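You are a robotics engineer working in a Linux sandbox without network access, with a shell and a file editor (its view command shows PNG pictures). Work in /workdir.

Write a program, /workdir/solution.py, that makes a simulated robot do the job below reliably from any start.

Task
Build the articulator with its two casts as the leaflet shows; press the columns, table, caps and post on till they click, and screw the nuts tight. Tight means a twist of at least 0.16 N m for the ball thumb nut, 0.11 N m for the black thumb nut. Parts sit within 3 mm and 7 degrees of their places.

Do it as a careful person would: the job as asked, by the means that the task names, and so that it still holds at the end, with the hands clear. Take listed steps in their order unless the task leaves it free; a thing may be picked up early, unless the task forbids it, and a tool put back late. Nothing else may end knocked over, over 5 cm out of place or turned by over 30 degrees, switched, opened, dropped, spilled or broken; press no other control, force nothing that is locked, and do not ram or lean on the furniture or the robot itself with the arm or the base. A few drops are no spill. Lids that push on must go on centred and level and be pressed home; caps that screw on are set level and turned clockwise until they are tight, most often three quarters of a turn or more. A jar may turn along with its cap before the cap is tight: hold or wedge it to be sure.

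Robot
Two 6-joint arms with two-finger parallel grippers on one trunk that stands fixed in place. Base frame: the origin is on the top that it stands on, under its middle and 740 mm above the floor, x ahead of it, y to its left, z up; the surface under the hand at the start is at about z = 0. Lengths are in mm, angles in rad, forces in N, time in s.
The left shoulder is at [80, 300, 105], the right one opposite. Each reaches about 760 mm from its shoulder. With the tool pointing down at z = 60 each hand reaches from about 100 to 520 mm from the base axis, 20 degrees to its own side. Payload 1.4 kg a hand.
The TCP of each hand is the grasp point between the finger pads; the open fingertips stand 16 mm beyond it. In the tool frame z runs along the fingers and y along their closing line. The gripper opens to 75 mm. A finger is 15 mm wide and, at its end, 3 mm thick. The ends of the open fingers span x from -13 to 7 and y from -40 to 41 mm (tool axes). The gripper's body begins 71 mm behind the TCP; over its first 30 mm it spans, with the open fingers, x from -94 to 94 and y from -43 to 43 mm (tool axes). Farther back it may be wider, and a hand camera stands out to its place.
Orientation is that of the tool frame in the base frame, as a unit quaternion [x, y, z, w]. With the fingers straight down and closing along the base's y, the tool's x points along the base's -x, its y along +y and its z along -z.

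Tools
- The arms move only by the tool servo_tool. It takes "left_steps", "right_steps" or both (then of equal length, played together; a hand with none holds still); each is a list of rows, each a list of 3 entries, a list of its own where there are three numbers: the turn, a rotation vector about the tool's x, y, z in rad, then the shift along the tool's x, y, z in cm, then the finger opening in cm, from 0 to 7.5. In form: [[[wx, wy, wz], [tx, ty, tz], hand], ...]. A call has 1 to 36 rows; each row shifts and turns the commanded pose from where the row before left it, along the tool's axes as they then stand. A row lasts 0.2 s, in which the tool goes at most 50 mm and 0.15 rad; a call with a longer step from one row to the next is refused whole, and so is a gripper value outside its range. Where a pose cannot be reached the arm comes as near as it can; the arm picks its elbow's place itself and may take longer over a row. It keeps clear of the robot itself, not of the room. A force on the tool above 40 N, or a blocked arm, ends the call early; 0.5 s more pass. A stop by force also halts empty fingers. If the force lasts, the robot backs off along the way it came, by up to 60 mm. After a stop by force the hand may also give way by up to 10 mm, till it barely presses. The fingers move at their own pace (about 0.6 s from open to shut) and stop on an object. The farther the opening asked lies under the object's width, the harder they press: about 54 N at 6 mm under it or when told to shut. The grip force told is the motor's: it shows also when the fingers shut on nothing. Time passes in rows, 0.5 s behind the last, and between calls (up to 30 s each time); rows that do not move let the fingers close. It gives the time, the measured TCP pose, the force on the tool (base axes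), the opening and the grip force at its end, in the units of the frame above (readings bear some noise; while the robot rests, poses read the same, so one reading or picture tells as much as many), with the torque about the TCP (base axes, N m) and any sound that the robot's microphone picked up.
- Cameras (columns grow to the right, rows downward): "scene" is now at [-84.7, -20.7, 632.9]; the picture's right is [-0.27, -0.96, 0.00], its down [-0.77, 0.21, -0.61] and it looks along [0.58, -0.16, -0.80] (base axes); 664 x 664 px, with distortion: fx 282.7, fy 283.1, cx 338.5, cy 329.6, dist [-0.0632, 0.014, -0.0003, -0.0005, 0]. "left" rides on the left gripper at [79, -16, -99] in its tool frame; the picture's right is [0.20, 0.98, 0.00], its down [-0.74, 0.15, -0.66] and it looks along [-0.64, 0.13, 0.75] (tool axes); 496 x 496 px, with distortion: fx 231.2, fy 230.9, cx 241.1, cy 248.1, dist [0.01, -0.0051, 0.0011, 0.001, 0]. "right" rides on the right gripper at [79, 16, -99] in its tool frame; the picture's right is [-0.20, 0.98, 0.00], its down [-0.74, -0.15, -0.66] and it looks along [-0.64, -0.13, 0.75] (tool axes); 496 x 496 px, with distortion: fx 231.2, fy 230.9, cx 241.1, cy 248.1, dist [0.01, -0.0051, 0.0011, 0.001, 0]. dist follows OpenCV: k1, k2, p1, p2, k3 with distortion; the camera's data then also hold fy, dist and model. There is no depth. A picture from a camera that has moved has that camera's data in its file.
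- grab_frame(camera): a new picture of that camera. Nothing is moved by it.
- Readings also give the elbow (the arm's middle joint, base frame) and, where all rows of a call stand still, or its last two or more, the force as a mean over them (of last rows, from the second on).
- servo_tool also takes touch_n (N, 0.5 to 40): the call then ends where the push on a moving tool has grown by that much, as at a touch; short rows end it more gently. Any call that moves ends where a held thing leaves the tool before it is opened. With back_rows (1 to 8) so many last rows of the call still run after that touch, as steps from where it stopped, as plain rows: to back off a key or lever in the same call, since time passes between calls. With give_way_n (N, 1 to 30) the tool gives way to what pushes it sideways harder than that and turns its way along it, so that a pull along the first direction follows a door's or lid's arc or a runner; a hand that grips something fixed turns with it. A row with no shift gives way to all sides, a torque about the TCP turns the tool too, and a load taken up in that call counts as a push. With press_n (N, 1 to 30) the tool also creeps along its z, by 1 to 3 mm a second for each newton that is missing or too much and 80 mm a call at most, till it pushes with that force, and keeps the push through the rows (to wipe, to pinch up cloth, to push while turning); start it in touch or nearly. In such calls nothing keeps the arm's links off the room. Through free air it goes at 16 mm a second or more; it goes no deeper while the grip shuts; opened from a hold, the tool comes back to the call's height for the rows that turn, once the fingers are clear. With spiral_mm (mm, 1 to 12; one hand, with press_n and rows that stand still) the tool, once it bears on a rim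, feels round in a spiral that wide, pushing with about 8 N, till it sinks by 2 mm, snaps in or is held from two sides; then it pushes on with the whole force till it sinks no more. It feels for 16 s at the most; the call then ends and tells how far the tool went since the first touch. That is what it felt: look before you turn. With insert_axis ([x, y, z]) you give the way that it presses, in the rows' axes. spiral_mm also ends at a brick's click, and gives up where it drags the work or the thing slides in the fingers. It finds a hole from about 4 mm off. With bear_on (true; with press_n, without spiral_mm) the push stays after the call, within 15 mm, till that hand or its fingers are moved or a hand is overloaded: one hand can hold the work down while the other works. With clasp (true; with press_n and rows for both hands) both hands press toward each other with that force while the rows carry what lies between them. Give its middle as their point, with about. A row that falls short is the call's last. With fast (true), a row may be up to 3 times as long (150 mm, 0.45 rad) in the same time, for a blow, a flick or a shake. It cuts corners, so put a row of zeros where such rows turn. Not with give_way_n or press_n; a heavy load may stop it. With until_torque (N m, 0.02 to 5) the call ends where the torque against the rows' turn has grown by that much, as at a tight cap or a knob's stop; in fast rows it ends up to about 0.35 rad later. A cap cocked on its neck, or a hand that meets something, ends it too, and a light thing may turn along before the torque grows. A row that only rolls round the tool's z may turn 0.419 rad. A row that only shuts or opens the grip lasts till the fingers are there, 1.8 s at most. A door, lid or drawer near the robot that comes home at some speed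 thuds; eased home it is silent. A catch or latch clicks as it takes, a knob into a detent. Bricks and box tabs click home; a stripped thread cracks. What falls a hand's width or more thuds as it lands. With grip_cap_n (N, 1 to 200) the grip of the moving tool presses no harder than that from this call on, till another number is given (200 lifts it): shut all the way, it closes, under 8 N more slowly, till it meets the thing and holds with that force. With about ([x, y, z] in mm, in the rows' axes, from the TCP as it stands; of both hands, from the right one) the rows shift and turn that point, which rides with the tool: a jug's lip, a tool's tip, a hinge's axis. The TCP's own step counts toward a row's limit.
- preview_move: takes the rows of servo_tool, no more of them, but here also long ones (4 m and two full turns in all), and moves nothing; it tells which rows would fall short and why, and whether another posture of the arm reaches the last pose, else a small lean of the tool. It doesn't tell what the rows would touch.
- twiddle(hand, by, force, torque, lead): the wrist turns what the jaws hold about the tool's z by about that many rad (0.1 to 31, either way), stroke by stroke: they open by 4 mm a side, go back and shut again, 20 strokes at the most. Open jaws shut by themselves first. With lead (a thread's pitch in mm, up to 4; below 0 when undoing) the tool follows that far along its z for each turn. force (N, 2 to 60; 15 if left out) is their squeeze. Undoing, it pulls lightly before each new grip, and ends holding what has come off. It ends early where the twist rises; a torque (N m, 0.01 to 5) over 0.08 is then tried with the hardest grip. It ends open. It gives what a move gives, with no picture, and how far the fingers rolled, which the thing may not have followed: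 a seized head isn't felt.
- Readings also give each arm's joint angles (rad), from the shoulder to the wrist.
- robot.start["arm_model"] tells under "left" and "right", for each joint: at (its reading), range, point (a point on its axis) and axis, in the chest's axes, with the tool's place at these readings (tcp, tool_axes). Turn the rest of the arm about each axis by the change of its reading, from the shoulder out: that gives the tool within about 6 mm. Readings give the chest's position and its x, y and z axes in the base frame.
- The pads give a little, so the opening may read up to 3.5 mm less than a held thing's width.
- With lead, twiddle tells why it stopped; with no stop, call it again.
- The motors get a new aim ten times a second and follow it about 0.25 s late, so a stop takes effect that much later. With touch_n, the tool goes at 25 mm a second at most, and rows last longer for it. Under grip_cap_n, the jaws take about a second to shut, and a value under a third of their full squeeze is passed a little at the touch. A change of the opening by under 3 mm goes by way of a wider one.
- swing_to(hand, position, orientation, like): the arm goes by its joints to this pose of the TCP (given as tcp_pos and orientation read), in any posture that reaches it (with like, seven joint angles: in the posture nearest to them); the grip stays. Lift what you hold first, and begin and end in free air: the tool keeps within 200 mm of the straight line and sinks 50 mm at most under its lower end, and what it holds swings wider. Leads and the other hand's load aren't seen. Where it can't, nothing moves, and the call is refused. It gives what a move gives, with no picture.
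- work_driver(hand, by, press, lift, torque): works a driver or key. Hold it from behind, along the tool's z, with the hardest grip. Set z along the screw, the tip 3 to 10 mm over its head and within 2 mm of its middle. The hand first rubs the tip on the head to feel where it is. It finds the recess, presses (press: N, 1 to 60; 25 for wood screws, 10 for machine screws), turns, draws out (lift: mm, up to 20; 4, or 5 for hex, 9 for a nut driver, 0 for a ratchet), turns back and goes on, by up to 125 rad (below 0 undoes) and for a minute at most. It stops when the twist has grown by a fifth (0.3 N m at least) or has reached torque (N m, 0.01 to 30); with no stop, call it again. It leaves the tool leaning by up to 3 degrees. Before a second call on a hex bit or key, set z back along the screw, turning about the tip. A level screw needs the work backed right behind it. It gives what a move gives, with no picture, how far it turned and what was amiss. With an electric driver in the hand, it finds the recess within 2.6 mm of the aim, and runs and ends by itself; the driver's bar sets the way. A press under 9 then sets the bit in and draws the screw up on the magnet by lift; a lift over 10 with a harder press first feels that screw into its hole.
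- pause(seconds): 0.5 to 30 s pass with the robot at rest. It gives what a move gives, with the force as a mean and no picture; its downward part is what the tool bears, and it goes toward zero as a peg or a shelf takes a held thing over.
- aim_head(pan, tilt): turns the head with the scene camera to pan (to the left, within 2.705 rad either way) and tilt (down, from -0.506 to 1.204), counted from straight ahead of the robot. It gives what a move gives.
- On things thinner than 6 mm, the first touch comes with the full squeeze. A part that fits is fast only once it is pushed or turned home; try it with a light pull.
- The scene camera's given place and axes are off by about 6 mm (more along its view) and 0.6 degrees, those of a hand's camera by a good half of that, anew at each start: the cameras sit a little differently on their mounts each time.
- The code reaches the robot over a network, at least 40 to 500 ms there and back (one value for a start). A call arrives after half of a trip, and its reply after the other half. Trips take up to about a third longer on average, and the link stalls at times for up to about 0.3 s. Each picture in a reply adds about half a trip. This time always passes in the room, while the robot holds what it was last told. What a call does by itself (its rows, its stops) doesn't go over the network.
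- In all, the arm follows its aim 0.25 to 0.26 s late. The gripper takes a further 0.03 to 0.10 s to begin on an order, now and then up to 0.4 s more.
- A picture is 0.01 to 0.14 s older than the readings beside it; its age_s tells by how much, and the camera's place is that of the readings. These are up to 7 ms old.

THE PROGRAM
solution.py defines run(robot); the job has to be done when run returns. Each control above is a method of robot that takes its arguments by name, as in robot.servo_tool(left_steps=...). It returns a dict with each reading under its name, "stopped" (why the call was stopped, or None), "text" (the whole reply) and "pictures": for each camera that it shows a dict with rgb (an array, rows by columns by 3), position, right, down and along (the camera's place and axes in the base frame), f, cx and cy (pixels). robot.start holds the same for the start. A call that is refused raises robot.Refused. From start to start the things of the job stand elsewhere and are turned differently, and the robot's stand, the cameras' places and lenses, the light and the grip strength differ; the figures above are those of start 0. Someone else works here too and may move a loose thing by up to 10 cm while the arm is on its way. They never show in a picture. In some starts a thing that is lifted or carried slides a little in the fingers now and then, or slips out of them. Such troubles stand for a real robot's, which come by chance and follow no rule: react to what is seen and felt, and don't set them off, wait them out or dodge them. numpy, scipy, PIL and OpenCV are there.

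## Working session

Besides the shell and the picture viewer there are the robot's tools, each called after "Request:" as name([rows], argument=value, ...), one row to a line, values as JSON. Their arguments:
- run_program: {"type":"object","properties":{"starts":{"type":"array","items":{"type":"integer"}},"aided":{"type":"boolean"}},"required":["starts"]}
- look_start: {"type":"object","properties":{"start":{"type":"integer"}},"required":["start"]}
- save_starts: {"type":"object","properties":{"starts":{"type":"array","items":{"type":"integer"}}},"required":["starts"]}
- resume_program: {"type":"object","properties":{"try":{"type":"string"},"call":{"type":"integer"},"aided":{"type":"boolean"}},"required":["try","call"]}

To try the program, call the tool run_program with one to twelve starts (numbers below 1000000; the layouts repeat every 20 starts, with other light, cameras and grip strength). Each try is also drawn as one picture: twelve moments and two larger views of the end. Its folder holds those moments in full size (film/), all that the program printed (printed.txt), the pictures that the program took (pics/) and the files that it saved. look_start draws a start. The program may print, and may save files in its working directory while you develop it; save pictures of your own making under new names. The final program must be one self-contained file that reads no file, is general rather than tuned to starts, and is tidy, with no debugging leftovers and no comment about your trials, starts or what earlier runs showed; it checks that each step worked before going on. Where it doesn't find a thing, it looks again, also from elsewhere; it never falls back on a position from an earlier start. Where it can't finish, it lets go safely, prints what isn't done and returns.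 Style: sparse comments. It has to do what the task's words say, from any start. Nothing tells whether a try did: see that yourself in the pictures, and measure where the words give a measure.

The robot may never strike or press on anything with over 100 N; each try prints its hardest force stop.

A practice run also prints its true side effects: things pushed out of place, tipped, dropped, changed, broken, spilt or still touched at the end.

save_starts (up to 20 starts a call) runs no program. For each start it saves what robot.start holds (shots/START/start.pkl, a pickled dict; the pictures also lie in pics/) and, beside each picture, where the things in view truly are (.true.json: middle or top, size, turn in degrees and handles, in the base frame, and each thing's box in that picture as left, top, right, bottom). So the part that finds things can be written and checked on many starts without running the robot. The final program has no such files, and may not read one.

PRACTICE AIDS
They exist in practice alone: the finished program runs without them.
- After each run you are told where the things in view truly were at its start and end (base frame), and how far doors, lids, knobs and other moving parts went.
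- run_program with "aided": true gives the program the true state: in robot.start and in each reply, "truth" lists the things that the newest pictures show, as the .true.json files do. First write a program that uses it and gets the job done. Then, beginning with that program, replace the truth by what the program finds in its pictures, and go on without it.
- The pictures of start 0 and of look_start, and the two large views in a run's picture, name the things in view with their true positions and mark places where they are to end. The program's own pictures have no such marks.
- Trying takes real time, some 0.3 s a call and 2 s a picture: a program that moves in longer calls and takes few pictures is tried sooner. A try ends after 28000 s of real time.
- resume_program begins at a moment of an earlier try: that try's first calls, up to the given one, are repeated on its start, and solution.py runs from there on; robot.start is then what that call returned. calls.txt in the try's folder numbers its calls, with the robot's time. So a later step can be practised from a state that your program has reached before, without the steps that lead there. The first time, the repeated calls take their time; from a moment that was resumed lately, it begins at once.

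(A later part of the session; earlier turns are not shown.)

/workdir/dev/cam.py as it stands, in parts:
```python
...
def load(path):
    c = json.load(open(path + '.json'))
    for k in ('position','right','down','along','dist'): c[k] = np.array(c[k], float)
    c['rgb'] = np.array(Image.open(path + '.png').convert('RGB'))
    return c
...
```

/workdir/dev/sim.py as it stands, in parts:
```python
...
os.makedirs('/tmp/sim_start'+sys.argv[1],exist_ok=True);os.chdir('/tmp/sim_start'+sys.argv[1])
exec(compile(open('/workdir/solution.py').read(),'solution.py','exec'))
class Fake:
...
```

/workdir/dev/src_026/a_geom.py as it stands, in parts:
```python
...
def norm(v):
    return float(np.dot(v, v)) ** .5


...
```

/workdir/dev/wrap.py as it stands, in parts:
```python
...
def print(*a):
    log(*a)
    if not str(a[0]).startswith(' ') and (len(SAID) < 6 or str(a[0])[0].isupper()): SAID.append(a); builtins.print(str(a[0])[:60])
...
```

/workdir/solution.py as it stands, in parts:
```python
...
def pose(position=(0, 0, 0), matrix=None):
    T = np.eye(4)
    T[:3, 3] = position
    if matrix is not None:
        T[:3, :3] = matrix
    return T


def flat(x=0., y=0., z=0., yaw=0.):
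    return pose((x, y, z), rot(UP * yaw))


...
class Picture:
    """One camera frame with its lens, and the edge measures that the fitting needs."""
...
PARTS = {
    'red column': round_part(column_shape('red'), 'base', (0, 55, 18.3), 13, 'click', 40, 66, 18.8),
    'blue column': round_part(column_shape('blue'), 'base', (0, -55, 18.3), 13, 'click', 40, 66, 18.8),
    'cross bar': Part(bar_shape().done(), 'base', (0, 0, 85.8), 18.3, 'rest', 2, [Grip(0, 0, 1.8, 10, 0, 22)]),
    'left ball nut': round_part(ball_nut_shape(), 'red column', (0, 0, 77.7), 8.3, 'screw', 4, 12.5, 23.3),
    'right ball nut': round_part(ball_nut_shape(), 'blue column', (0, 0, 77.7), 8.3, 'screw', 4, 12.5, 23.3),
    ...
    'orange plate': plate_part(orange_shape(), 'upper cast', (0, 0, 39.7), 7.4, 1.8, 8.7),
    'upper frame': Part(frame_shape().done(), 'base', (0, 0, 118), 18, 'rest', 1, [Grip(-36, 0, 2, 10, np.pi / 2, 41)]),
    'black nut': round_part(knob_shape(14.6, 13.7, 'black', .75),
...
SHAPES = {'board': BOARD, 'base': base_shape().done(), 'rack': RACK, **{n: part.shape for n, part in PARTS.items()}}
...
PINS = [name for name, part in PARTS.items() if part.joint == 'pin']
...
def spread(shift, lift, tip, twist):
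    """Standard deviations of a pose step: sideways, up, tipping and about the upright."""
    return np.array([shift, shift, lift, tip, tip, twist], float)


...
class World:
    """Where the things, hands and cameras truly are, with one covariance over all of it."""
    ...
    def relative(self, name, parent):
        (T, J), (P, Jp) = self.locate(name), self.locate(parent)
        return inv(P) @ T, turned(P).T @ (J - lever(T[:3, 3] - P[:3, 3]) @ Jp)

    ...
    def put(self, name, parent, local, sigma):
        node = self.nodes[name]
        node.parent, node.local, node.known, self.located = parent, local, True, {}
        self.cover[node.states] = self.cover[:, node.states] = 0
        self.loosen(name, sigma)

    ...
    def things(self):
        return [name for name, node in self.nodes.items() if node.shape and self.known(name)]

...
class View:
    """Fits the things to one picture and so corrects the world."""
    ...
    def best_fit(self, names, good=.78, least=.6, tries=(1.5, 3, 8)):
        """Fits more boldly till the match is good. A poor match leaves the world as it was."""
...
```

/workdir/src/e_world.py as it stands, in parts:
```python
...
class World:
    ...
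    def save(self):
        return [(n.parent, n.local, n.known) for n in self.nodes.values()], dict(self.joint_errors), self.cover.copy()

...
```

View /workdir/pics/a.png

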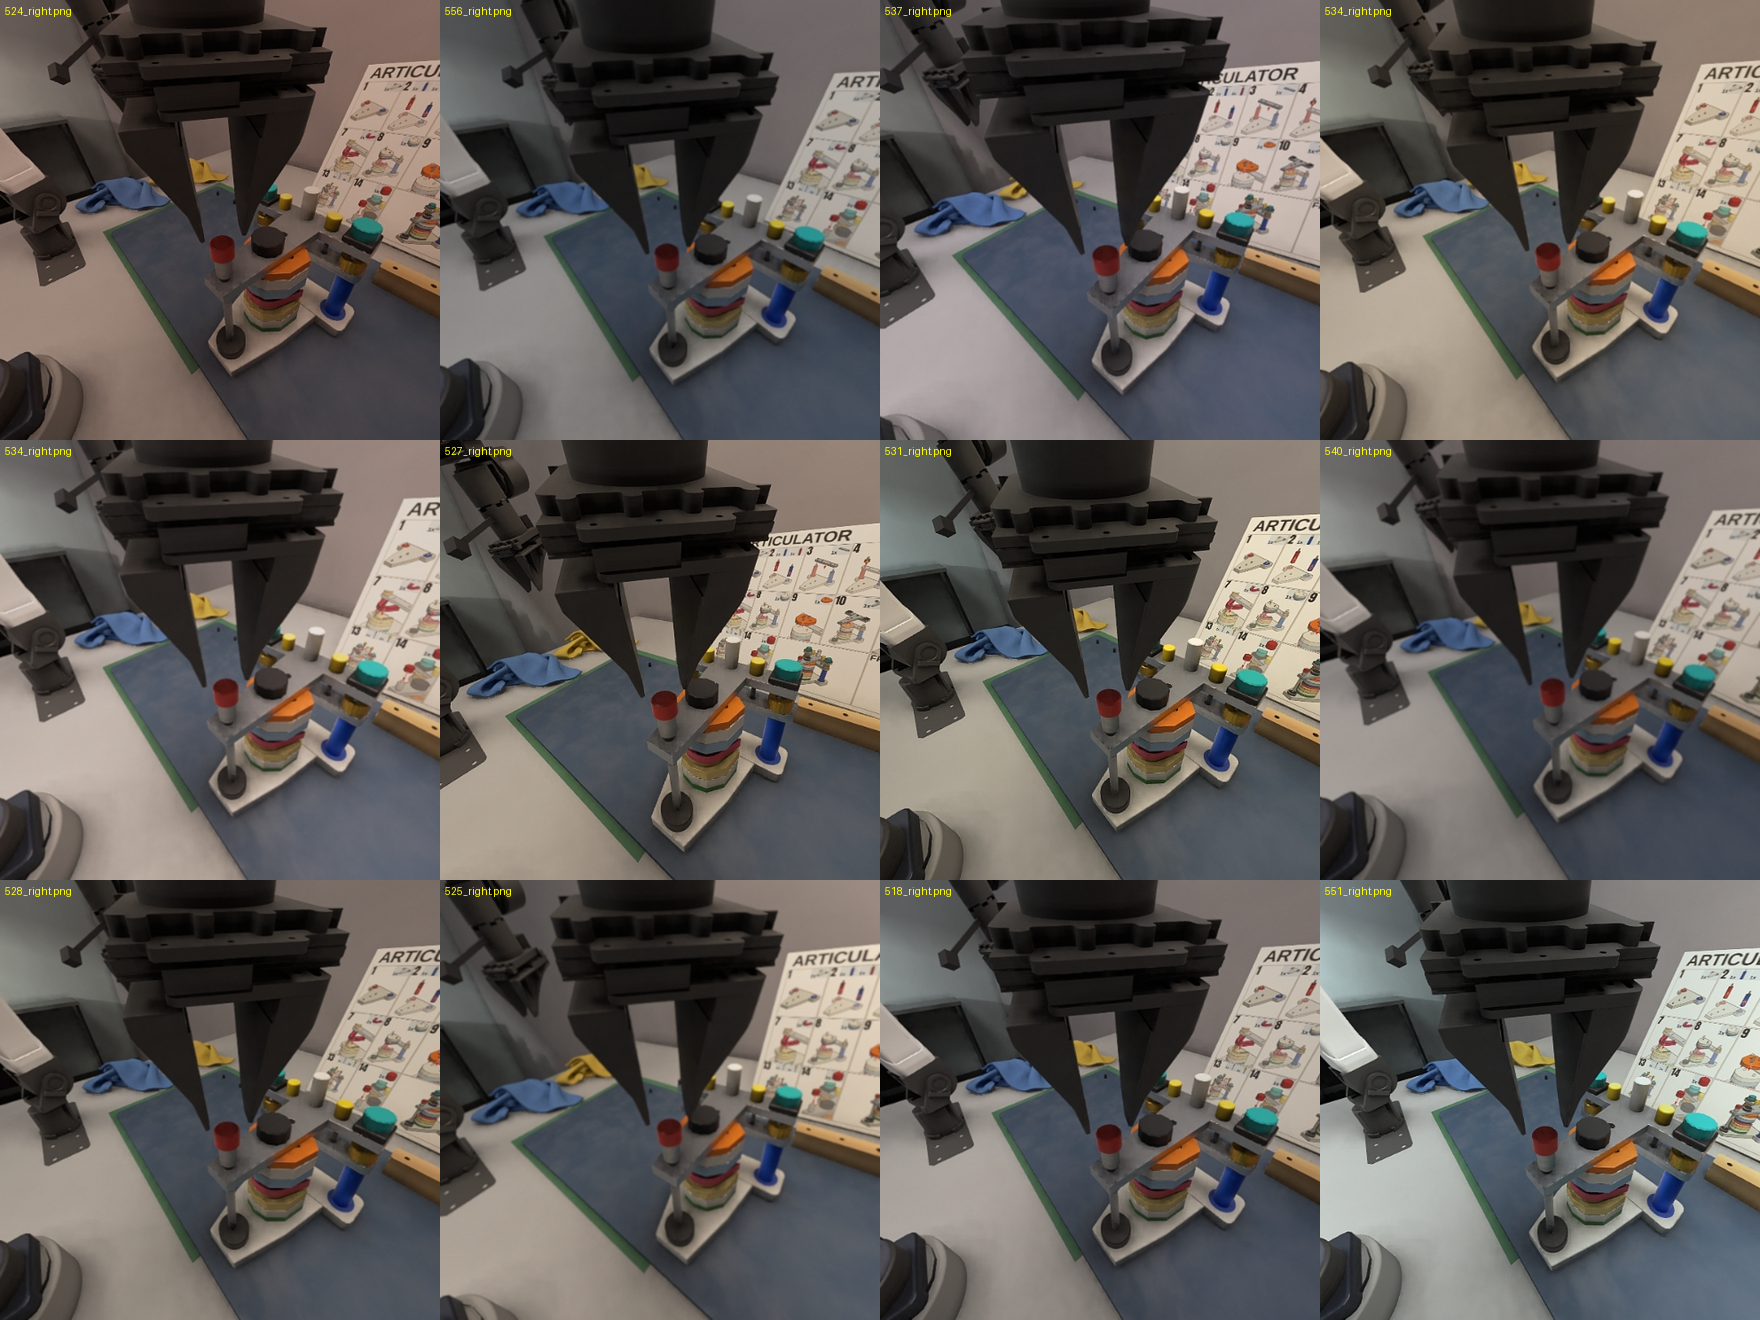

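```bash
cd /workdir; cat runs/026_start107/pics/551_right.json | head -c 700; echo; ls runs/026_start107/pics | grep png | tail -75 | tr '\n' ' '; echo; sed -n '385,440p' runs/026_start107/calls.txt | tr '\n' ';'; echo; cat dev/tape.py
```

```text
{"position": [127.1, -161.3, 270.3], "right": [-0.7735, 0.6267, 0.0939], "down": [0.4011, 0.3695, 0.8383], "along": [0.4907, 0.686, -0.5371], "f": 231.2, "cx": 241.1, "cy": 248.1, "fy": 230.9, "dist": [0.01, -0.0051, 0.0011, 0.001, 0], "model": "radial", "age_s": 0.053}
342_right.png 344_right.png 346_right.png 348_right.png 350_right.png 356_right.png 358_right.png 360_right.png 362_right.png 364_right.png 366_right.png 370_right.png 374_right.png 377_right.png 380_right.png 383_right.png 387_right.png 390_right.png 393_right.png 396_right.png 400_right.png 403_right.png 406_right.png 410_left.png 412_left.png 417_left.png 419_left.png 423_left.png 425_left.png 427_left.png 432_left.png 434_left.png 436_left.png 439_left.png 442_right.png 444_right.png 449_right.png 453_left.png 455_left.png 460_left.png 463_right.png 465_right.png 470_right.png 472_right.png 475_right.png 478_right.png 480_right.png 485_right.png 487_right.png 489_right.png 491_right.png 493_right.png 495_right.png 497_right.png 499_right.png 501_right.png 506_right.png 508_right.png 510_right.png 513_right.png 515_right.png 517_right.png 519_right.png 521_right.png 526_right.png 528_right.png 530_right.png 532_right.png 534_right.png 536_right.png 538_right.png 540_right.png 545_right.png 547_right.png 551_right.png 
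385 753.9 s grab_frame;386 755.5 s servo_tool;387 755.5 s grab_frame;388 758.0 s servo_tool;389 758.0 s grab_frame;390 759.9 s servo_tool;391 761.6 s servo_tool;392 761.7 s grab_frame;393 765.6 s servo_tool;394 768.5 s servo_tool;395 768.5 s grab_frame;396 770.1 s servo_tool;397 770.2 s grab_frame;398 771.4 s servo_tool;399 772.4 s servo_tool;400 774.5 s servo_tool;401 776.5 s servo_tool;402 776.6 s grab_frame;403 780.9 s servo_tool;404 783.9 s servo_tool;405 784.0 s grab_frame;406 785.6 s servo_tool;407 785.6 s grab_frame;408 786.8 s servo_tool;409 787.8 s servo_tool;410 790.4 s servo_tool;411 792.4 s servo_tool;412 792.4 s grab_frame;413 797.1 s servo_tool;414 802.9 s servo_tool;415 803.0 s grab_frame;416 804.5 s servo_tool;417 804.6 s grab_frame;418 805.7 s servo_tool;419 806.6 s servo_tool;420 807.6 s servo_tool;421 813.0 s servo_tool;422 813.1 s grab_frame;423 814.7 s servo_tool;424 814.8 s grab_frame;425 817.2 s servo_tool;426 819.0 s servo_tool;427 819.0 s grab_frame;428 822.0 s servo_tool;429 822.1 s grab_frame;430 823.6 s servo_tool;431 823.7 s grab_frame;432 824.8 s servo_tool;433 825.8 s servo_tool;434 827.5 s servo_tool;435 833.0 s servo_tool;436 833.1 s grab_frame;437 834.4 s servo_tool;438 834.4 s grab_frame;439 836.1 s servo_tool;440 836.2 s grab_frame;
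"""Feeds recorded replies to a source tree and prints a digest of the calls that it makes."""
import pickle,sys,numpy as np,time,glob,hashlib
def calls(run):
    out=[];f=open(f'/workdir/runs/{run}/calls.pkl','rb')
    while True:
        try: out.append(pickle.load(f))
        except EOFError: return out
class Done(BaseException): pass
class Tape:
    class Refused(Exception): pass
    def __init__(s,run): s.C=calls(run);s.start,s.n,s.out=s.C[0],0,[]
    def __getattr__(s,name):
        def call(**k):
            s.n+=1
            s.out.append(hashlib.md5(repr((name,k)).encode()).hexdigest()[:4])
            if s.n>=len(s.C) or s.C[s.n][0]!=name: raise Done
            return s.C[s.n][2]
        return call
src=''.join(open(f).read() for f in sorted(glob.glob(sys.argv[1]+'/[a-z]_*.py')))
ns={'print':lambda *a:None};exec(compile(src,'solution.py','exec'),ns)
for run in sys.argv[2:]:
    t=Tape(run)
    try: ns['run'](t)
    except Done: pass
    print(run,t.n,'of',len(t.C)-1,hashlib.md5(''.join(t.out).encode()).hexdigest(),flush=True)
```

```bash
cd /workdir; cat > dev/capcrop.py <<'E'
import sys,glob,json,numpy as np
from PIL import Image, ImageDraw
def crop(f,P,half=34,S=220):
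    d=json.load(open(f[:-4]+'.json')); v=np.array(P)-d['position']; z=v@d['along']
    u=d['cx']+d['f']*(v@d['right'])/z; w=d['cy']+d['fy']*(v@d['down'])/z
    h=half*d['f']/z
    im=Image.open(f).convert('RGB').crop((int(u-h),int(w-h),int(u+h),int(w+h))).rotate(180).resize((S,S),Image.BICUBIC)
    im=Image.fromarray((255*(np.array(im)/255.)**.7).astype(np.uint8))
    ImageDraw.Draw(im).text((3,3),f.split('start')[1].split('/')[0]+' '+f.split('/')[-1],fill=(255,255,0)); return im
def grid(ims,cols):
    S=ims[0].width; W=Image.new('RGB',(cols*S,-(-len(ims)//cols)*S))
    for i,im in enumerate(ims): W.paste(im,(i%cols*S,i//cols*S))
    W.save('/workdir/pics/a.png')
if __name__=='__main__':
    fs=sorted(glob.glob('runs/026_start107/pics/*_left.png')+glob.glob('runs/026_start107/pics/*_right.png'))
    fs=[f for f in fs if 423<=int(f.split('/')[-1][:3])<=480]
    grid([crop(f,(310,-25,160),40,280) for f in fs],6)
E
python3 dev/capcrop.py; sed -n '352,412p' runs/026_start107/calls.txt | tr '\n' ';'
```

```text
352 702.6 s servo_tool;353 706.8 s servo_tool;354 706.8 s grab_frame;355 710.7 s servo_tool;356 712.7 s servo_tool;357 712.8 s grab_frame;358 715.2 s servo_tool;359 716.6 s servo_tool;360 716.7 s grab_frame;361 718.1 s servo_tool;362 724.8 s servo_tool;363 726.6 s servo_tool;364 726.7 s grab_frame;365 728.2 s servo_tool;366 728.3 s grab_frame;367 729.4 s servo_tool;368 730.4 s servo_tool;369 731.4 s servo_tool;370 735.2 s servo_tool;371 735.3 s grab_frame;372 737.0 s servo_tool;373 737.1 s grab_frame;374 739.6 s servo_tool;375 741.6 s servo_tool;376 741.7 s grab_frame;377 745.4 s servo_tool;378 745.5 s grab_frame;379 747.0 s servo_tool;380 747.0 s grab_frame;381 748.4 s servo_tool;382 749.3 s servo_tool;383 750.3 s servo_tool;384 753.8 s servo_tool;385 753.9 s grab_frame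;386 755.5 s servo_tool;387 755.5 s grab_frame;388 758.0 s servo_tool;389 758.0 s grab_frame;390 759.9 s servo_tool;391 761.6 s servo_tool;392 761.7 s grab_frame;393 765.6 s servo_tool;394 768.5 s servo_tool;395 768.5 s grab_frame;396 770.1 s servo_tool;397 770.2 s grab_frame;398 771.4 s servo_tool;399 772.4 s servo_tool;400 774.5 s servo_tool;401 776.5 s servo_tool;402 776.6 s grab_frame;403 780.9 s servo_tool;404 783.9 s servo_tool;405 784.0 s grab_frame;406 785.6 s servo_tool;407 785.6 s grab_frame;408 786.8 s servo_tool;409 787.8 s servo_tool;410 790.4 s servo_tool;411 792.4 s servo_tool;412 792.4 s grab_frame;Traceback (most recent call last):
  File "/workdir/dev/capcrop.py", line 17, in <module>
    grid([crop(f,(310,-25,160),40,280) for f in fs],6)
          ~~~~^^^^^^^^^^^^^^^^^^^^^^^^
  File "/workdir/dev/capcrop.py", line 7, in crop
    im=Image.open(f).convert('RGB').crop((int(u-h),int(w-h),int(u+h),int(w+h))).rotate(180).resize((S,S),Image.BICUBIC)
       ~~~~~~~~~~~~~~~~~~~~~~~~~~~~~~~~~^^^^^^^^^^^^^^^^^^^^^^^^^^^^^^^^^^^^^^^
    raise ValueError(msg)
ValueError: Coordinate 'right' is less than 'left'
```

View /workdir/pics/a.png

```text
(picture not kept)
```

```bash
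cd /workdir; python3 - <<'E'
s=open('dev/capcrop.py').read()
s=s.replace("    h=half*d['f']/z\n","    h=half*d['f']/z\n    if z<20 or not(0<u<496 and 0<w<496): return None\n").replace("def grid(ims,cols):\n","def grid(ims,cols):\n    ims=[i for i in ims if i]\n")
open('dev/capcrop.py','w').write(s)
E
python3 dev/capcrop.py
```

```text
(no output)
```

View /workdir/pics/a.png

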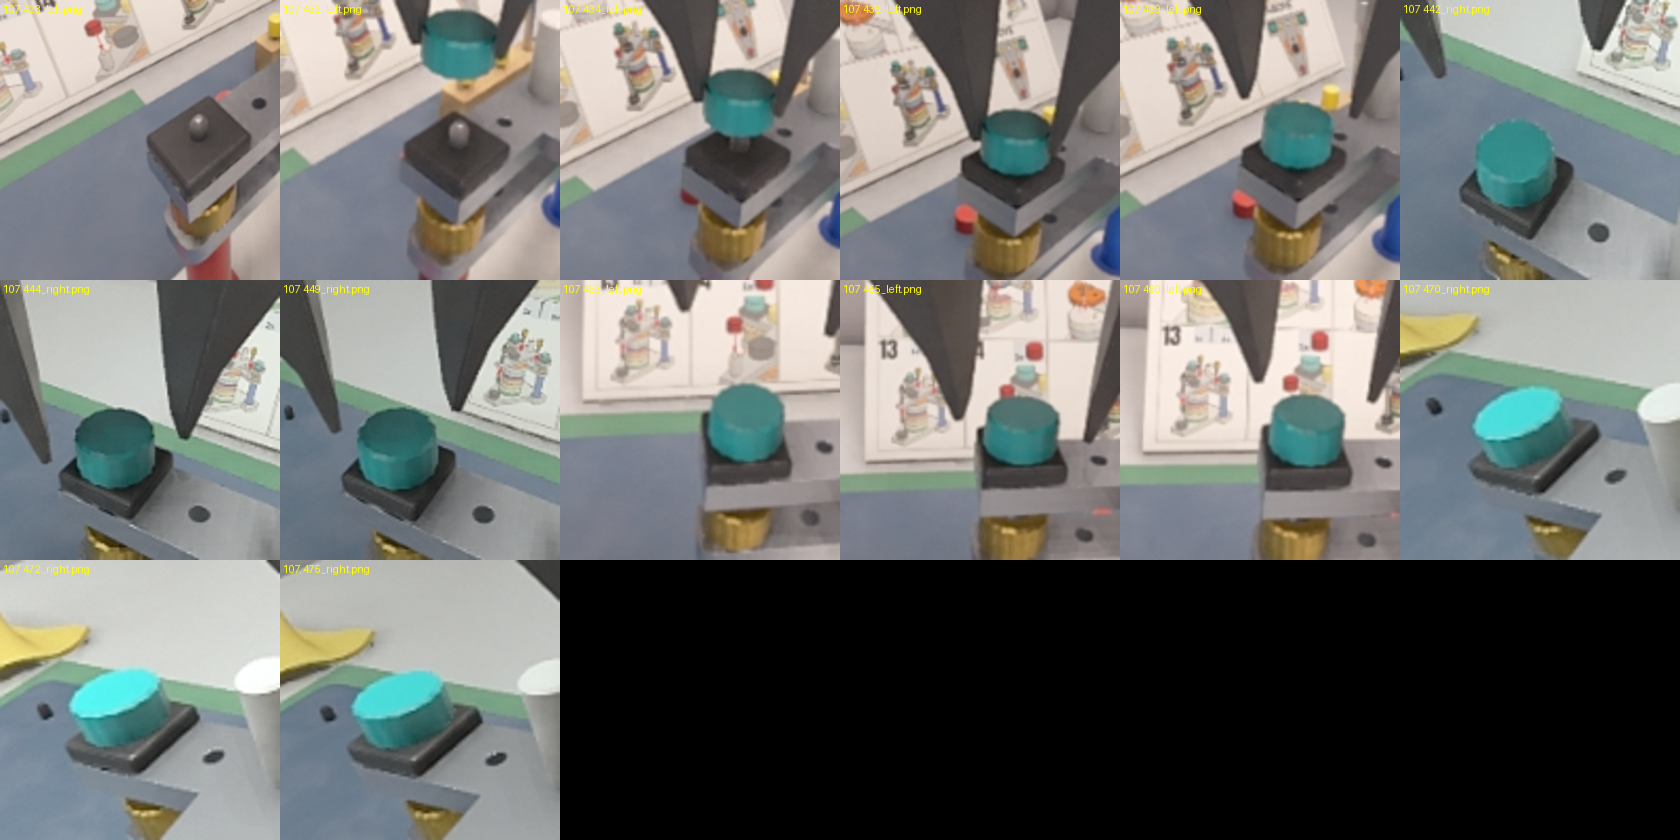

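```bash
cd /workdir; cat > /tmp/c2.py <<'E'
import sys; sys.path.insert(0,'/workdir/dev')
from capcrop import *
ref=json.load(open('runs/026_start107/pics/475_right.json'))
ims=[]
for s in range(96,108):
    fs=sorted(glob.glob(f'runs/026_start{s}/pics/*_right.png'))[-45:]
    def d(f):
        j=json.load(open(f[:-4]+'.json')); return np.linalg.norm(np.subtract(j['position'],ref['position']))+150*np.linalg.norm(np.subtract(j['along'],ref['along']))
    f=min(fs,key=d); print(s,f,round(d(f)))
    ims.append(crop(f,(310,-22,160),32,420))
grid(ims,4)
E
python3 /tmp/c2.py
```

```text
96 runs/026_start96/pics/446_right.png 6
97 runs/026_start97/pics/481_right.png 19
98 runs/026_start98/pics/451_right.png 57
99 runs/026_start99/pics/454_right.png 13
100 runs/026_start100/pics/455_right.png 17
101 runs/026_start101/pics/452_right.png 7
102 runs/026_start102/pics/445_right.png 66
103 runs/026_start103/pics/458_right.png 54
104 runs/026_start104/pics/450_right.png 9
105 runs/026_start105/pics/450_right.png 13
106 runs/026_start106/pics/435_right.png 61
107 runs/026_start107/pics/475_right.png 0
```

View /workdir/pics/a.png

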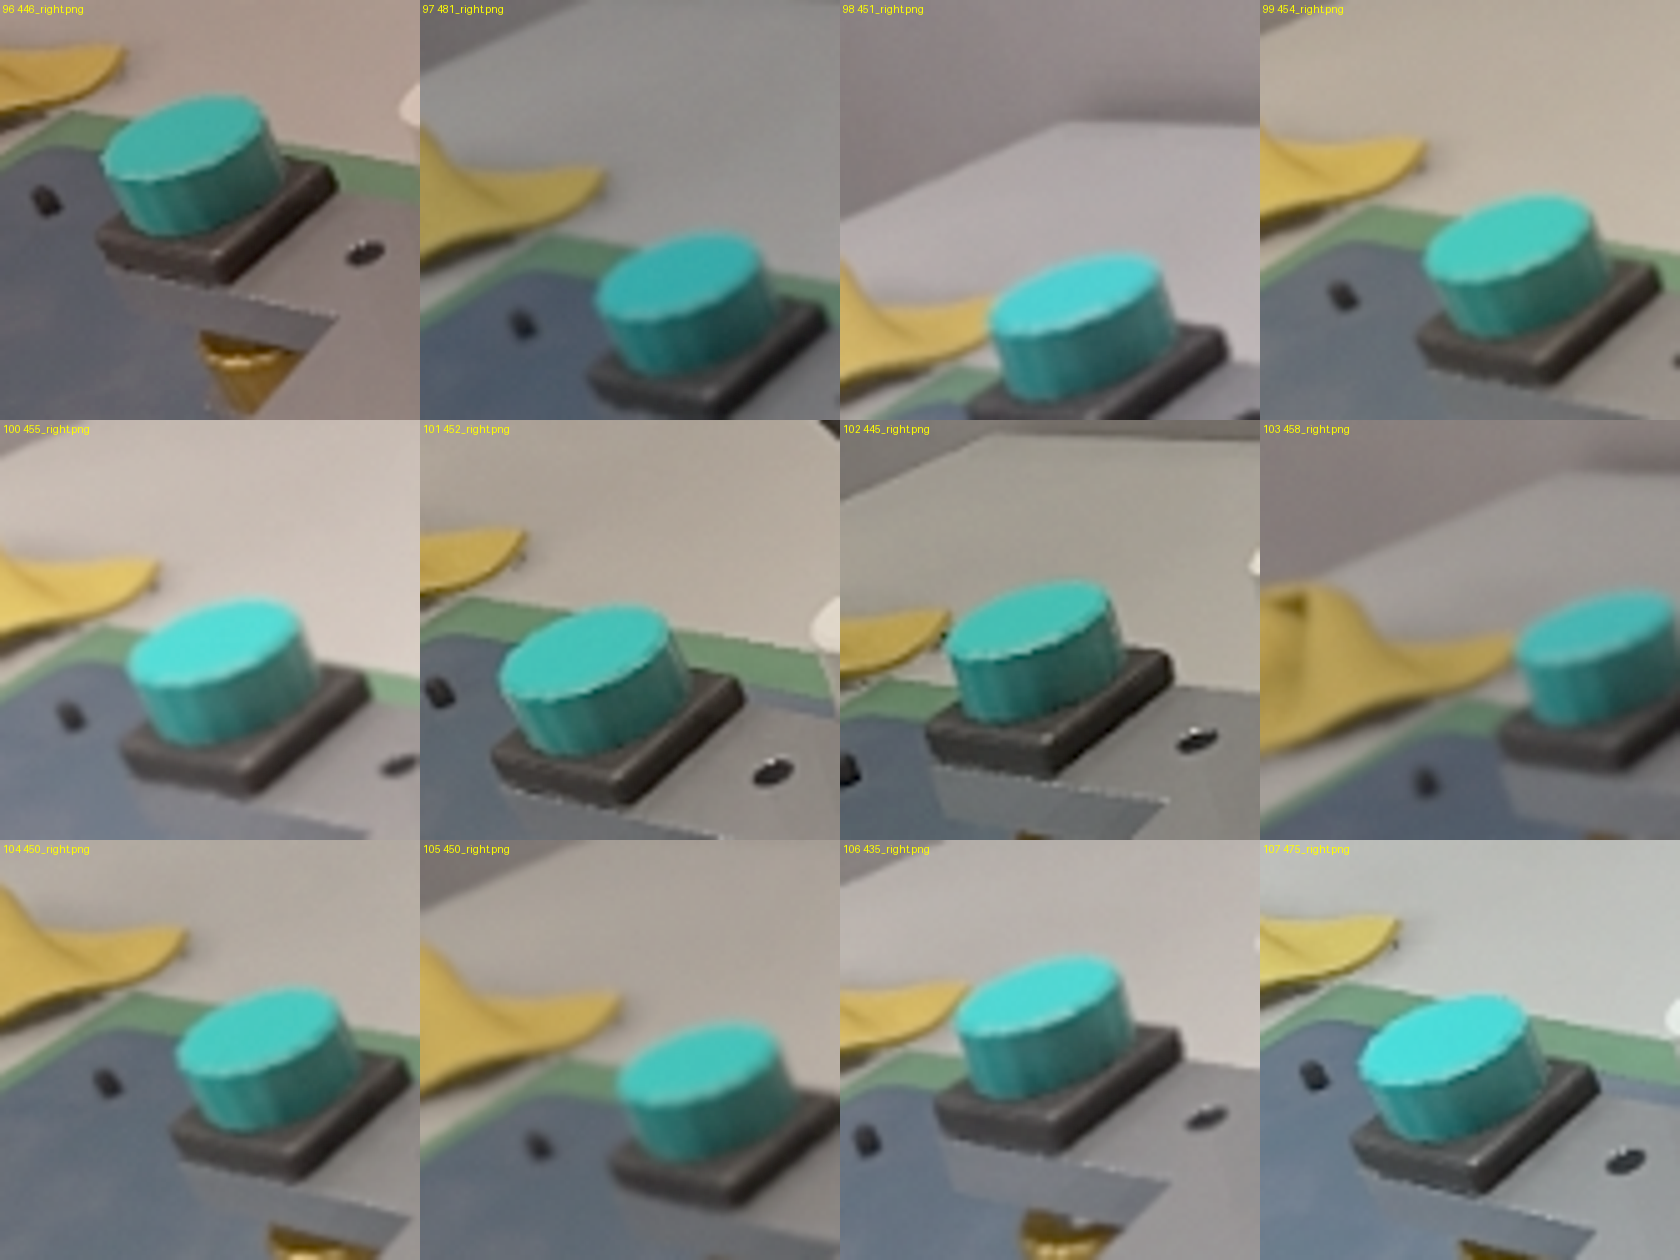

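```bash
cd /workdir; cat src/e_world.py | sed -n 1,216p
```

```text
# ---------------------------------------------------------------- the filter

def spread(shift, lift, tip, twist):
    """Standard deviations of a pose step: sideways, up, tipping and about the upright."""
    return np.array([shift, shift, lift, tip, tip, twist], float)


class Node:
    """A pose in the frame of a parent, with six error states from index on."""

    def __init__(self, name, index, shape=None):
        self.name, self.shape, self.states = name, shape, slice(index, index + 6)
        self.parent, self.local, self.known = None, np.eye(4), False


class World:
    """Where the things, hands and cameras truly are, with one covariance over all of it."""
    PLAY = np.array([.002, .002, .0025, .003, .003, .003])

    def __init__(self, start, shapes):
        names = list(shapes) + ['scene'] + [hand + end for hand in HANDS for end in (' camera', ' foot')]
        self.nodes = {name: Node(name, 6 * i, shapes.get(name)) for i, name in enumerate(names)}
        first = 6 * len(names)
        self.errors = {hand: slice(first + 18 * i, first + 18 * i + 18) for i, hand in enumerate(HANDS)}
        self.size = first + 36
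        self.cover = np.zeros((self.size, self.size))
        self.chains = {hand: Chain(start['arm_model'][hand], np.array(start['chest position'])) for hand in HANDS}
        self.joint_errors = {hand: np.zeros((3, 6)) for hand in HANDS}
        self.q, self.read, self.gap, self.mounts, self.located = {}, {}, {}, {}, {}
        self.tried = {hand: [] for hand in HANDS}
        self.sense(start)
        for hand in HANDS:
            self.joint_errors[hand][1, 3] = .005
            self.loosen(hand + ' foot', (8, 4, 3, .008, .014, 0), self.chains[hand].point[1])
            sigma = np.r_[.012, .018, .02, .038, .03, .04, 0, .0007, .0015, .006, .005, 0, self.PLAY]
            self.cover[self.errors[hand], self.errors[hand]] = np.diag(sigma ** 2)
            self.mounts[hand] = inv(self.read[hand]) @ Picture(start['pictures'][hand]).told
            self.put(hand + ' camera', hand, self.mounts[hand], (3.2, 2.2, 3.4, .005, .005, .005))

    def sense(self, reply):
        for hand in HANDS:
            self.q.setdefault(hand, np.array(reply[hand + '_joint angles'])[Chain.JOINTS])
            T = pose(reply[hand + '_tcp_pos'], Rotation.from_quat(reply[hand + '_orientation']).as_matrix())
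            self.follow(hand, T, np.array(reply[hand + '_joint angles'])[Chain.JOINTS])
            self.gap[hand] = reply[hand + '_finger_gap']

    def follow(self, hand, T, q):
        """Takes in a read pose. What the joints err beyond offset and sag fades as they travel."""
        exact = self.chains[hand].solve(T, q)
        q = exact if exact is not None and abs(exact - q).max() < .1 else q
        travel = abs(q - self.q[hand])
        keep = np.exp(-travel / .4 - travel.max() / .6 - .05 * (travel.max() > .002))
        play = np.arange(self.errors[hand].stop - 6, self.errors[hand].stop)
        self.joint_errors[hand] = self.joint_errors[hand] * [np.ones(6), np.ones(6), keep]
        self.cover[play] *= keep[:, None]
        self.cover[:, play] *= keep
        self.cover[play, play] += self.PLAY ** 2 * (1 - keep ** 2)
        self.read[hand], self.q[hand], self.located = T, q, {}

    def joints(self, hand, T, near=None):
        """The joint readings at which the hand truly has the pose T; None out of reach."""
        q = self.chains[hand].solve(inv(self.nodes[hand + ' foot'].local) @ T, near)
        return None if q is None else q - self.slack(hand, q - self.joint_errors[hand][0])

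    def room(self, hand, q):
        """How far the joints are from their ends, both as read and as corrected."""
        return -1. if q is None else self.chains[hand].room(np.array([q, q + self.joint_errors[hand][0]]))

    def tool(self, hand, q):
        """The true pose of the hand at the joint readings q, and its joints' places."""
        foot = self.nodes[hand + ' foot'].local
        T, _, joints = self.chains[hand].forward(q + self.slack(hand, q))
        return foot @ T, carry(foot, joints)

    def slack(self, hand, q):
        """How far the joints truly stand from the readings q."""
        offset, sag, play = self.joint_errors[hand]
        return offset + sag * self.chains[hand].weight(q) + play * np.exp(-abs(q - self.q[hand]).max() / .4)

    def at(self, name):
        return self.locate(name)[0]

    def locate(self, name):
        """The pose in the base frame and its Jacobian over the states."""
        if name not in self.located:
            self.located[name] = self.work_out(name)
        return self.located[name]

    def work_out(self, name):
        J = np.zeros((6, self.size))
        if name is None:
            return np.eye(4), J
        if name in HANDS:
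            q, chain = self.q[name], self.chains[name]
            T, Jq, _ = chain.forward(q + self.slack(name, q))
            foot, J = self.locate(name + ' foot')
            J = lever(foot[:3, :3] @ T[:3, 3]) @ J
            J[:, self.errors[name]] = turned(foot) @ np.c_[Jq, Jq * chain.weight(q), Jq]
            return foot @ T, J
        node = self.nodes[name]
        parent, J = self.locate(node.parent)
        T = parent @ node.local
        J = lever(T[:3, 3] - parent[:3, 3]) @ J
        J[:, node.states] = turned(parent)
        return T, J

    def relative(self, name, parent):
        (T, J), (P, Jp) = self.locate(name), self.locate(parent)
        return inv(P) @ T, turned(P).T @ (J - lever(T[:3, 3] - P[:3, 3]) @ Jp)

    def doubt(self, name, parent):
        J = self.relative(name, parent)[1]
        return np.sqrt(np.maximum(((J @ self.cover) * J).sum(1), 0))

    def put(self, name, parent, local, sigma):
        node = self.nodes[name]
        node.parent, node.local, node.known, self.located = parent, local, True, {}
        self.cover[node.states] = self.cover[:, node.states] = 0
        self.loosen(name, sigma)

    def forget(self, name):
        """Marks a thing as missing; it keeps its last place as a hint."""
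        self.attach(name, 'board')
        self.nodes[name].known = False

    def sink(self, name, depth):
        self.nodes[name].local, self.located = raised(self.nodes[name].local, -depth), {}

    def flip(self, name):
        node = self.nodes[name]
        A = lever(node.local[:3, :3] @ node.shape.reversal[:3, 3])
        node.local, self.located = node.local @ node.shape.reversal, {}
        self.cover[node.states] = A @ self.cover[node.states]
        self.cover[:, node.states] = self.cover[:, node.states] @ A.T

    def swap(self, one, other):
        a, b, order = self.nodes[one], self.nodes[other], np.arange(self.size)
        a.parent, a.local, a.known, b.parent, b.local, b.known = b.parent, b.local, b.known, a.parent, a.local, a.known
        order[np.r_[a.states, b.states]] = np.r_[b.states, a.states]
        self.cover, self.located = self.cover[np.ix_(order, order)], {}

    def loosen(self, name, sigma, about=(0, 0, 0), axes=np.eye(3)):
        node = self.nodes[name]
        A = lever(-node.local[:3, :3] @ np.asarray(about, float)) @ turned(axes)
        self.cover[node.states, node.states] += A @ np.diag(np.square(sigma)) @ A.T

    def loosen_alone(self, name, sigma):
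        """Loosens a thing without what lies on it."""
        children = [n for n, node in self.nodes.items() if node.parent == name]
        for child in children:
            self.attach(child, None)
        self.loosen(name, sigma)
        for child in children:
            self.attach(child, name)

    def attach(self, name, parent):
        node = self.nodes[name]
        node.local, J = self.relative(name, parent)
        node.parent, self.located = parent, {}
        self.cover[node.states] = J @ self.cover
        self.cover[:, node.states] = self.cover @ J.T

    def expect(self, name, parent, local, sigma, about=(0, 0, 0)):
        """Takes in that name lies about there in the parent's frame."""
        now, J = self.relative(name, parent)
        A = lever(now[:3, :3] @ about)
        J = A @ J
        gain = self.cover @ J.T @ np.linalg.inv(J @ self.cover @ J.T + np.diag(np.square(sigma)))
        self.apply(gain @ A @ between(now, local))
        self.cover = self.cover - gain @ J @ self.cover

    def apply(self, step):
        self.located = {}
        for node in self.nodes.values():
            node.local = nudge(node.local, step[node.states])
        for hand in HANDS:
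            self.joint_errors[hand] = self.joint_errors[hand] + step[self.errors[hand]].reshape(3, 6)

    def save(self):
        return [(n.parent, n.local, n.known) for n in self.nodes.values()], dict(self.joint_errors), self.cover.copy()

    def restore(self, saved):
        for node, state in zip(self.nodes.values(), saved[0]):
            node.parent, node.local, node.known = state
        self.joint_errors, self.cover, self.located = dict(saved[1]), saved[2].copy(), {}

    def things(self):
        return [name for name, node in self.nodes.items() if node.shape and self.known(name)]

    def known(self, name):
        return name not in self.nodes or (self.nodes[name].known and self.known(self.nodes[name].parent))

    def root(self, name):
        """The loose thing that name is a part of, or lies on."""
        parent = self.nodes[name].parent if name in self.nodes else None
        return self.root(parent) if parent in SHAPES and parent != 'board' else name

    def family(self, name):
        children = [n for n, node in self.nodes.items() if node.parent == name and node.known and node.shape]
        return [name] + [kin for child in children for kin in self.family(child)]

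    def shape(self, name):
        return hand_shape(name, round(self.gap[name])) if name in HANDS else self.nodes[name].shape

    def rods(self, hand, q=None):
        """The arm's links, each as two ends and a radius."""
        p = self.tool(hand, self.q[hand] if q is None else q)[1]
        return [(p[0] - 60 * UP, p[1], 50), (p[1], p[2], 45), (p[2], p[3], 45), (p[3], p[4], 42), (p[3], p[5], 42)]

    def limbs(self, hand):
        shape, ball = Shape(8), unit(np.r_[box(-1, 1, -1, 1, -1, 1), np.eye(3), -np.eye(3)])
        for a, b, radius in self.rods(hand):
            shape.hull(np.r_[a + (radius + 12) * ball, b + (radius + 12) * ball])
        return shape.done()
```

```bash
cd /workdir; sed -n 1,175p src/f_view.py; ls shots | head -3; ls runs | sed 's/_start.*//' | uniq -c | tr '\n' ' '; grep -l "no click" runs/*/log.txt runs/*/printed.txt
```

```text
# ---------------------------------------------------------------- fitting pictures

Edges = namedtuple('Edges', 'pixel normal length move outward')
Match = namedtuple('Match', 'edge length tint share dark')


def weighted(matches):
    matches = list(matches)
    return sum(m.edge * m.length for m in matches) / max(sum(m.length for m in matches), 1)


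def matched(match):
    return match is not None and match.edge > (.8 if match.tint < .3 else .47 if match.dark else .62)


def telling(match):
    """Whether enough of a thing should show to say that it is not there."""
    return match is not None and match.share > .45 and match.length > 45


class View:
    """Fits the things to one picture and so corrects the world."""

    def __init__(self, world, camera, data):
        self.world, self.picture, self.hand = world, Picture(data), camera if camera in HANDS else None
        self.camera, self.matches = camera + ' camera' if self.hand else camera, {}
        if self.hand:
            world.follow(camera, self.picture.told @ inv(world.mounts[camera]), world.q[camera])
        elif not world.known(camera):
            world.put(camera, None, self.picture.told, (4, 4, 4, .006, .006, .006))
        self.arms = [(world.limbs(hand), np.eye(4), 5) for hand in HANDS if hand != camera]
        self.balance()

    def balance(self):
        """Sets the picture's colours right by the board."""
        if self.world.known('board'):
            points = carry(self.world.at('board'), BOARD.skin[0][BOARD.skin[1][:, 2] > .9][::4])
            points = points[self.clear(points)]
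            if len(points) > 12:
                self.picture.balance(BOARD_COLOUR / np.median(self.picture.sample(self.pixels(points)), axis=0))

    def pixels(self, points):
        return self.picture.project(carry(inv(self.world.at(self.camera)), points))

    def clear(self, points, without=None):
        """Which of the points the camera sees."""
        world, C = self.world, self.world.at(self.camera)
        local = carry(inv(C), points)
        seen = (local[:, 2] > 50) & (np.hypot(local[:, 0], local[:, 1]) < 1.75 * local[:, 2])
        seen &= self.picture.inside(self.picture.project(local))
        blockers = [(world.shape(n), world.at(n), -.25) for n in world.things() if n not in ('board', without)]
        blockers += [(world.shape(h), world.at(h), 1.2 if h == self.hand else 8) for h in HANDS if h != without]
        for shape, T, margin in blockers + self.arms:
            i, back = np.flatnonzero(seen), inv(T)
            if len(i):
                seen[i] = ~shape.hides(carry(back, C[:3, 3]), carry(back, points[i]), margin)
        return seen

    def visible(self, names):
        """For each thing the edge samples and skin samples that should show, and their share of all."""
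        world, eye, samples, points = self.world, self.world.at(self.camera)[:3, 3], [], [np.empty((0, 3))]
        for name in names:
            T, shape = world.at(name), world.shape(name)
            near = carry(inv(T), eye)
            skin = np.flatnonzero((unit(near - shape.skin[0]) * shape.skin[1]).sum(1) > .35)
            samples += [shape.showing(near), skin[:0] if name in HANDS + ('board',) else skin[::len(skin) // 120 + 1]]
            points += [carry(T, shape.point[samples[-2]]), carry(T, shape.skin[0][samples[-1]])]
        seen = self.clear(np.concatenate(points), self.hand if self.hand in names else None)
        seen = np.split(seen, np.cumsum([len(i) for i in samples]))
        return {name: (samples[2 * k][seen[2 * k]], samples[2 * k + 1][seen[2 * k + 1]], seen[2 * k].mean())
                for k, name in enumerate(names) if seen[2 * k].sum() >= 12}

    def motion(self, T, local):
        """Pixels of a thing's points, and how they move with a step of its pose T (camera axes)."""
        points = carry(T, local)
        pixel = self.picture.project(points)
        slope = (self.picture.project(points[:, None] + .1 * np.eye(3)) - pixel[:, None]).transpose(0, 2, 1) * 10
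        return pixel, np.concatenate([slope, cross((points - T[:3, 3])[:, None], slope)], 2)

    def edges(self, shape, T, index):
        pixel, move = self.motion(T, shape.point[index])
        along, outward = (np.einsum('nij,nj->ni', move[:, :, :3], v @ T[:3, :3].T)
                          for v in (shape.step[index], unit(shape.n1[index] + shape.n2[index])))
        normal = unit(along[:, ::-1] * (1, -1))
        return Edges(pixel, normal, np.minimum(np.linalg.norm(along, axis=1), 4), move, (outward * normal).sum(1))

    def search(self, shown, cover, chance):
        """A beam search along the directions in which the things' place in the picture is least sure.
        Returns the step of the states and what stays of their covariance, or None where they are sure."""
        world, lines, skins = self.world, [], []
        values, vectors = np.linalg.eigh(cover)
        root = vectors * np.sqrt(np.maximum(values, 0))
        for name, (index, skin, _) in shown.items():
            (T, J), shape = world.relative(name, self.camera), world.shape(name)
            edges, (spots, shift) = self.edges(shape, T, index), self.motion(T, shape.skin[0][skin])
            lines.append((edges.pixel, edges.normal, edges.length, edges.move @ (J @ root)))
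            skins.append((spots, shape.skin[2][skin], shift @ (J @ root)))
        lines, skins = ([np.concatenate(c) for c in zip(*rows)] for rows in (lines, skins))
        pixel, normal, length, move = (c[np.random.default_rng(0).permutation(len(c))[:300]] for c in lines)
        spots, colours, shift = (c[np.random.default_rng(0).permutation(len(c))[:120]] for c in skins)
        across = np.einsum('ni,nik->nk', normal, move) * np.sqrt(length / length.sum())[:, None]
        sizes, ways = (part[:7] for part in np.linalg.svd(across, full_matrices=False)[1:])
        if sizes[0] < .9:
            return None
        move, shift = ((m @ ways.T).reshape(-1, len(ways)).T.astype(np.float32) for m in (move, shift))
        best, width = np.zeros((1, len(ways))), np.full(len(ways), 1.1)
        for blur, keep in ((6, 200), (6, 200), (3, 150), (3, 100), (1.5, 40), (1.5, 10), (1.5, 1)):
            if sizes[0] > 1.2 * blur or blur < 2:
                count = int(np.clip(np.prod(np.maximum(3 * sizes / blur, 1)) * 6, 300, 3500))
                parents = best[chance.integers(len(best), size=count)]
                steps = np.r_[best, parents + chance.normal(size=(count, len(ways))) * width]
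                moved = pixel + (steps @ move).reshape(len(steps), -1, 2)
                score = self.picture.edge_score(moved, normal, length / length.mean(), blur)
                score += .4 * self.picture.tint_score(spots + (steps @ shift).reshape(len(steps), -1, 2), colours)
                best = steps[np.argsort(.003 * (steps ** 2).sum(1) - score)[:keep]]
                width = np.minimum(.45 * blur / np.maximum(sizes, 1e-6), .5)
        left = np.minimum((.1 * sizes[0] + .5) / np.maximum(sizes, 1e-6), 1)
        taken = root @ (ways * np.sqrt(1 - left ** 2)[:, None]).T
        return root @ (best[0] @ ways), cover - taken @ taken.T

    def measure(self, name, shown, reach):
        """What a thing's edges tell of its pose in the camera's frame: information and pull."""
        (T, J), shape, (index, skin, share) = self.world.relative(name, self.camera), self.world.shape(name), shown
        edges = self.edges(shape, T, index)
        offset, strength, contrast = self.picture.find_edges(edges.pixel, edges.normal, reach)
        offset = offset + .2 * np.tanh(2 * contrast)
        A = np.c_[np.einsum('ni,nij->nj', edges.normal, edges.move), np.tanh(2 * contrast), edges.outward]
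        weight = edges.length * 1.2 * strength ** 2 / (strength ** 2 + 100) / (1 + (offset / (reach / 3.5)) ** 2) ** 2
        H, pull = A.T @ (A * weight[:, None]), A.T @ (weight * offset)
        biases = H[:6, 6:] @ np.linalg.inv(H[6:, 6:] + np.diag([1 / .15 ** 2, 1 / .12 ** 2]))
        H, pull = H[:6, :6] - biases @ H[6:, :6], pull[:6] - biases @ pull[6:]
        grain = .25 * norm(carry(T, shape.middle)) / self.picture.focal[0]
        flaws = np.linalg.inv(np.eye(6) + H * np.square(np.r_[[grain] * 3, [.001 + .5 * grain / shape.radius] * 3]))
        length = edges.length.sum() + 1e-6
        tint = self.picture.tint_score(self.picture.project(carry(T, shape.skin[0][skin])), shape.skin[2][skin])
        hits = edges.length @ ((abs(offset) < 1) & (strength > 3))
        match = Match(hits / length, length, tint if len(skin) else 1., share, shape.colour == 'black')
        return J, flaws @ H, flaws @ pull, match

    def fit(self, names, boldness=1.5, seed=0):
        """Updates the world with these things' edges, and returns how well each matched."""
        world, total, chance = self.world, np.zeros(self.world.size), np.random.default_rng(seed)
        rough, shown = world.cover * boldness, self.visible(names)
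        for _ in range(2):
            found = self.search(shown, rough, chance) if shown else None
            if found is None:
                break
            step, rough = found
            world.apply(step)
            total += step
            shown = self.visible(names)
        if not shown:
            return {}
        for reach in (3.5, 3, 2.3, 2):
            found = {name: self.measure(name, samples, reach) for name, samples in shown.items()}
            J = np.concatenate([f[0] for f in found.values()])
            HJ = np.concatenate([f[1] @ f[0] for f in found.values()])
            pull = np.concatenate([f[2] for f in found.values()])
            reachable = world.cover @ J.T
            gain = np.linalg.solve((np.eye(len(J)) + HJ @ reachable).T, reachable.T).T
            step = gain @ (pull + HJ @ total) - total
            world.apply(step)
            total += step
        cover = world.cover - gain @ HJ @ world.cover
        world.cover = (cover + cover.T) / 2
        return {name: f[3] for name, f in found.items()}

    def quality(self, matches):
        """How well the picture matched, leaving out one loose thing that may have been moved."""
        roots = {name: self.world.root(name) for name in matches}
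        others = [[m for name, m in matches.items() if roots[name] != root] for root in set(roots.values()) - {'board'}]
        without = [weighted(rest) - .08 for rest in others if sum(m.length for m in rest) > 400]
        return max([weighted(matches.values())] + without)
0
1
10
      1 002       1 003       1 004       1 005       1 006       2 007       1 008       2 009       2 010       1 011       6 012       6 013       2 014      12 015       4 016      12 017      12 018      12 019      12 020      12 021      12 022       1 023       1 024       1 025      12 026 runs/025_start90/log.txt
runs/025_start90/printed.txt
runs/026_start107/printed.txt
```

```bash
cd /workdir; cat > /tmp/c3.py <<'E'
import glob,json,pickle,numpy as np
from PIL import Image
exec(open('/workdir/solution.py').read())
np.set_printoptions(precision=2,suppress=True)
start=pickle.load(open('shots/0/start.pkl','rb'))
def load(f):
    d=json.load(open(f[:-4]+'.json')); d['rgb']=np.array(Image.open(f).convert('RGB')); return d
def measure(f,cap='left teal cap'):
    d=load(f); w=World(start,SHAPES)
    w.put('board',None,flat(305,-85,8),spread(.3,.05,.0003,.001))
    w.put('base','board',flat(5,0,0),spread(.5,.05,.001,.005))
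    for n,p in PARTS.items():
        if n in PINS or n=='red cap' or n=='right teal cap': continue
        w.put(n,p.on,pose(p.seat),spread(.5,.3,.004,.01))
    w.put('scene',None,Picture(d).told,(7,7,7,.05,.05,.05))
    w.rods=lambda h,q=None:[(np.array([0,0,-900.]),np.array([0,0,-950.]),5)]
    w.shape0=w.shape
    v=View(w,'scene',d)
    names=[n for n in w.things() if n!=cap]
    v.best_fit(names); v.best_fit(names)
    w.put(cap,PARTS[cap].on,pose(PARTS[cap].seat),spread(.1,1.5,.005,0))
    m=v.best_fit([cap,'upper frame'])
    if cap not in m: return None
    return round(w.relative(cap,PARTS[cap].on)[0][2,3]-PARTS[cap].seat[2],2), round(m[cap].edge,2), round(m['upper frame'].edge,2)
if __name__=='__main__':
    for k in ('434_left','436_left','439_left','442_right','444_right','449_right','453_left','455_left','460_left','470_right','472_right','475_right'):
        print(107,k,measure(f'runs/026_start107/pics/{k}.png'))
    for s,k in ((96,446),(97,481),(99,454),(100,455),(101,452),(104,450),(105,450)):
        print(s,k,measure(f'runs/026_start{s}/pics/{k}_right.png'))
E
python3 /tmp/c3.py; python3 - <<'E'
import pickle,numpy as np
exec(open('/workdir/solution.py').read())
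w=pickle.load(open('/workdir/runs/025_start90/snap/0511.pkl','rb'))[0]
n=w['nodes']['red cap']; print('unclicked red cap',n['parent'],n['local'][:3,3])
E
```

```text
107 434_left (np.float64(0.56), np.float64(0.6), np.float64(0.92))
107 436_left (np.float64(-0.13), np.float64(0.6), np.float64(0.88))
107 439_left (np.float64(0.98), np.float64(0.83), np.float64(0.92))
107 442_right (np.float64(0.49), np.float64(0.94), np.float64(0.93))
107 444_right (np.float64(0.81), np.float64(0.92), np.float64(0.94))
107 449_right (np.float64(0.88), np.float64(0.9), np.float64(0.93))
107 453_left (np.float64(0.7), np.float64(0.9), np.float64(0.91))
107 455_left (np.float64(0.67), np.float64(0.94), np.float64(0.93))
107 460_left (np.float64(0.71), np.float64(0.95), np.float64(0.91))
107 470_right (np.float64(0.53), np.float64(0.71), np.float64(0.95))
107 472_right (np.float64(0.51), np.float64(0.74), np.float64(0.91))
107 475_right (np.float64(0.36), np.float64(0.72), np.float64(0.91))
96 446 (np.float64(0.34), np.float64(0.72), np.float64(0.93))
97 481 (np.float64(0.14), np.float64(0.74), np.float64(0.84))
99 454 (np.float64(0.08), np.float64(0.73), np.float64(0.87))
100 455 (np.float64(0.06), np.float64(0.7), np.float64(0.89))
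101 452 (np.float64(0.4), np.float64(0.69), np.float64(0.91))
104 450 (np.float64(0.23), np.float64(0.72), np.float64(0.9))
105 450 (np.float64(-0.07), np.float64(0.72), np.float64(0.85))
unclicked red cap incisal pin [ -0.81527602   0.29303849 121.67422698]
```

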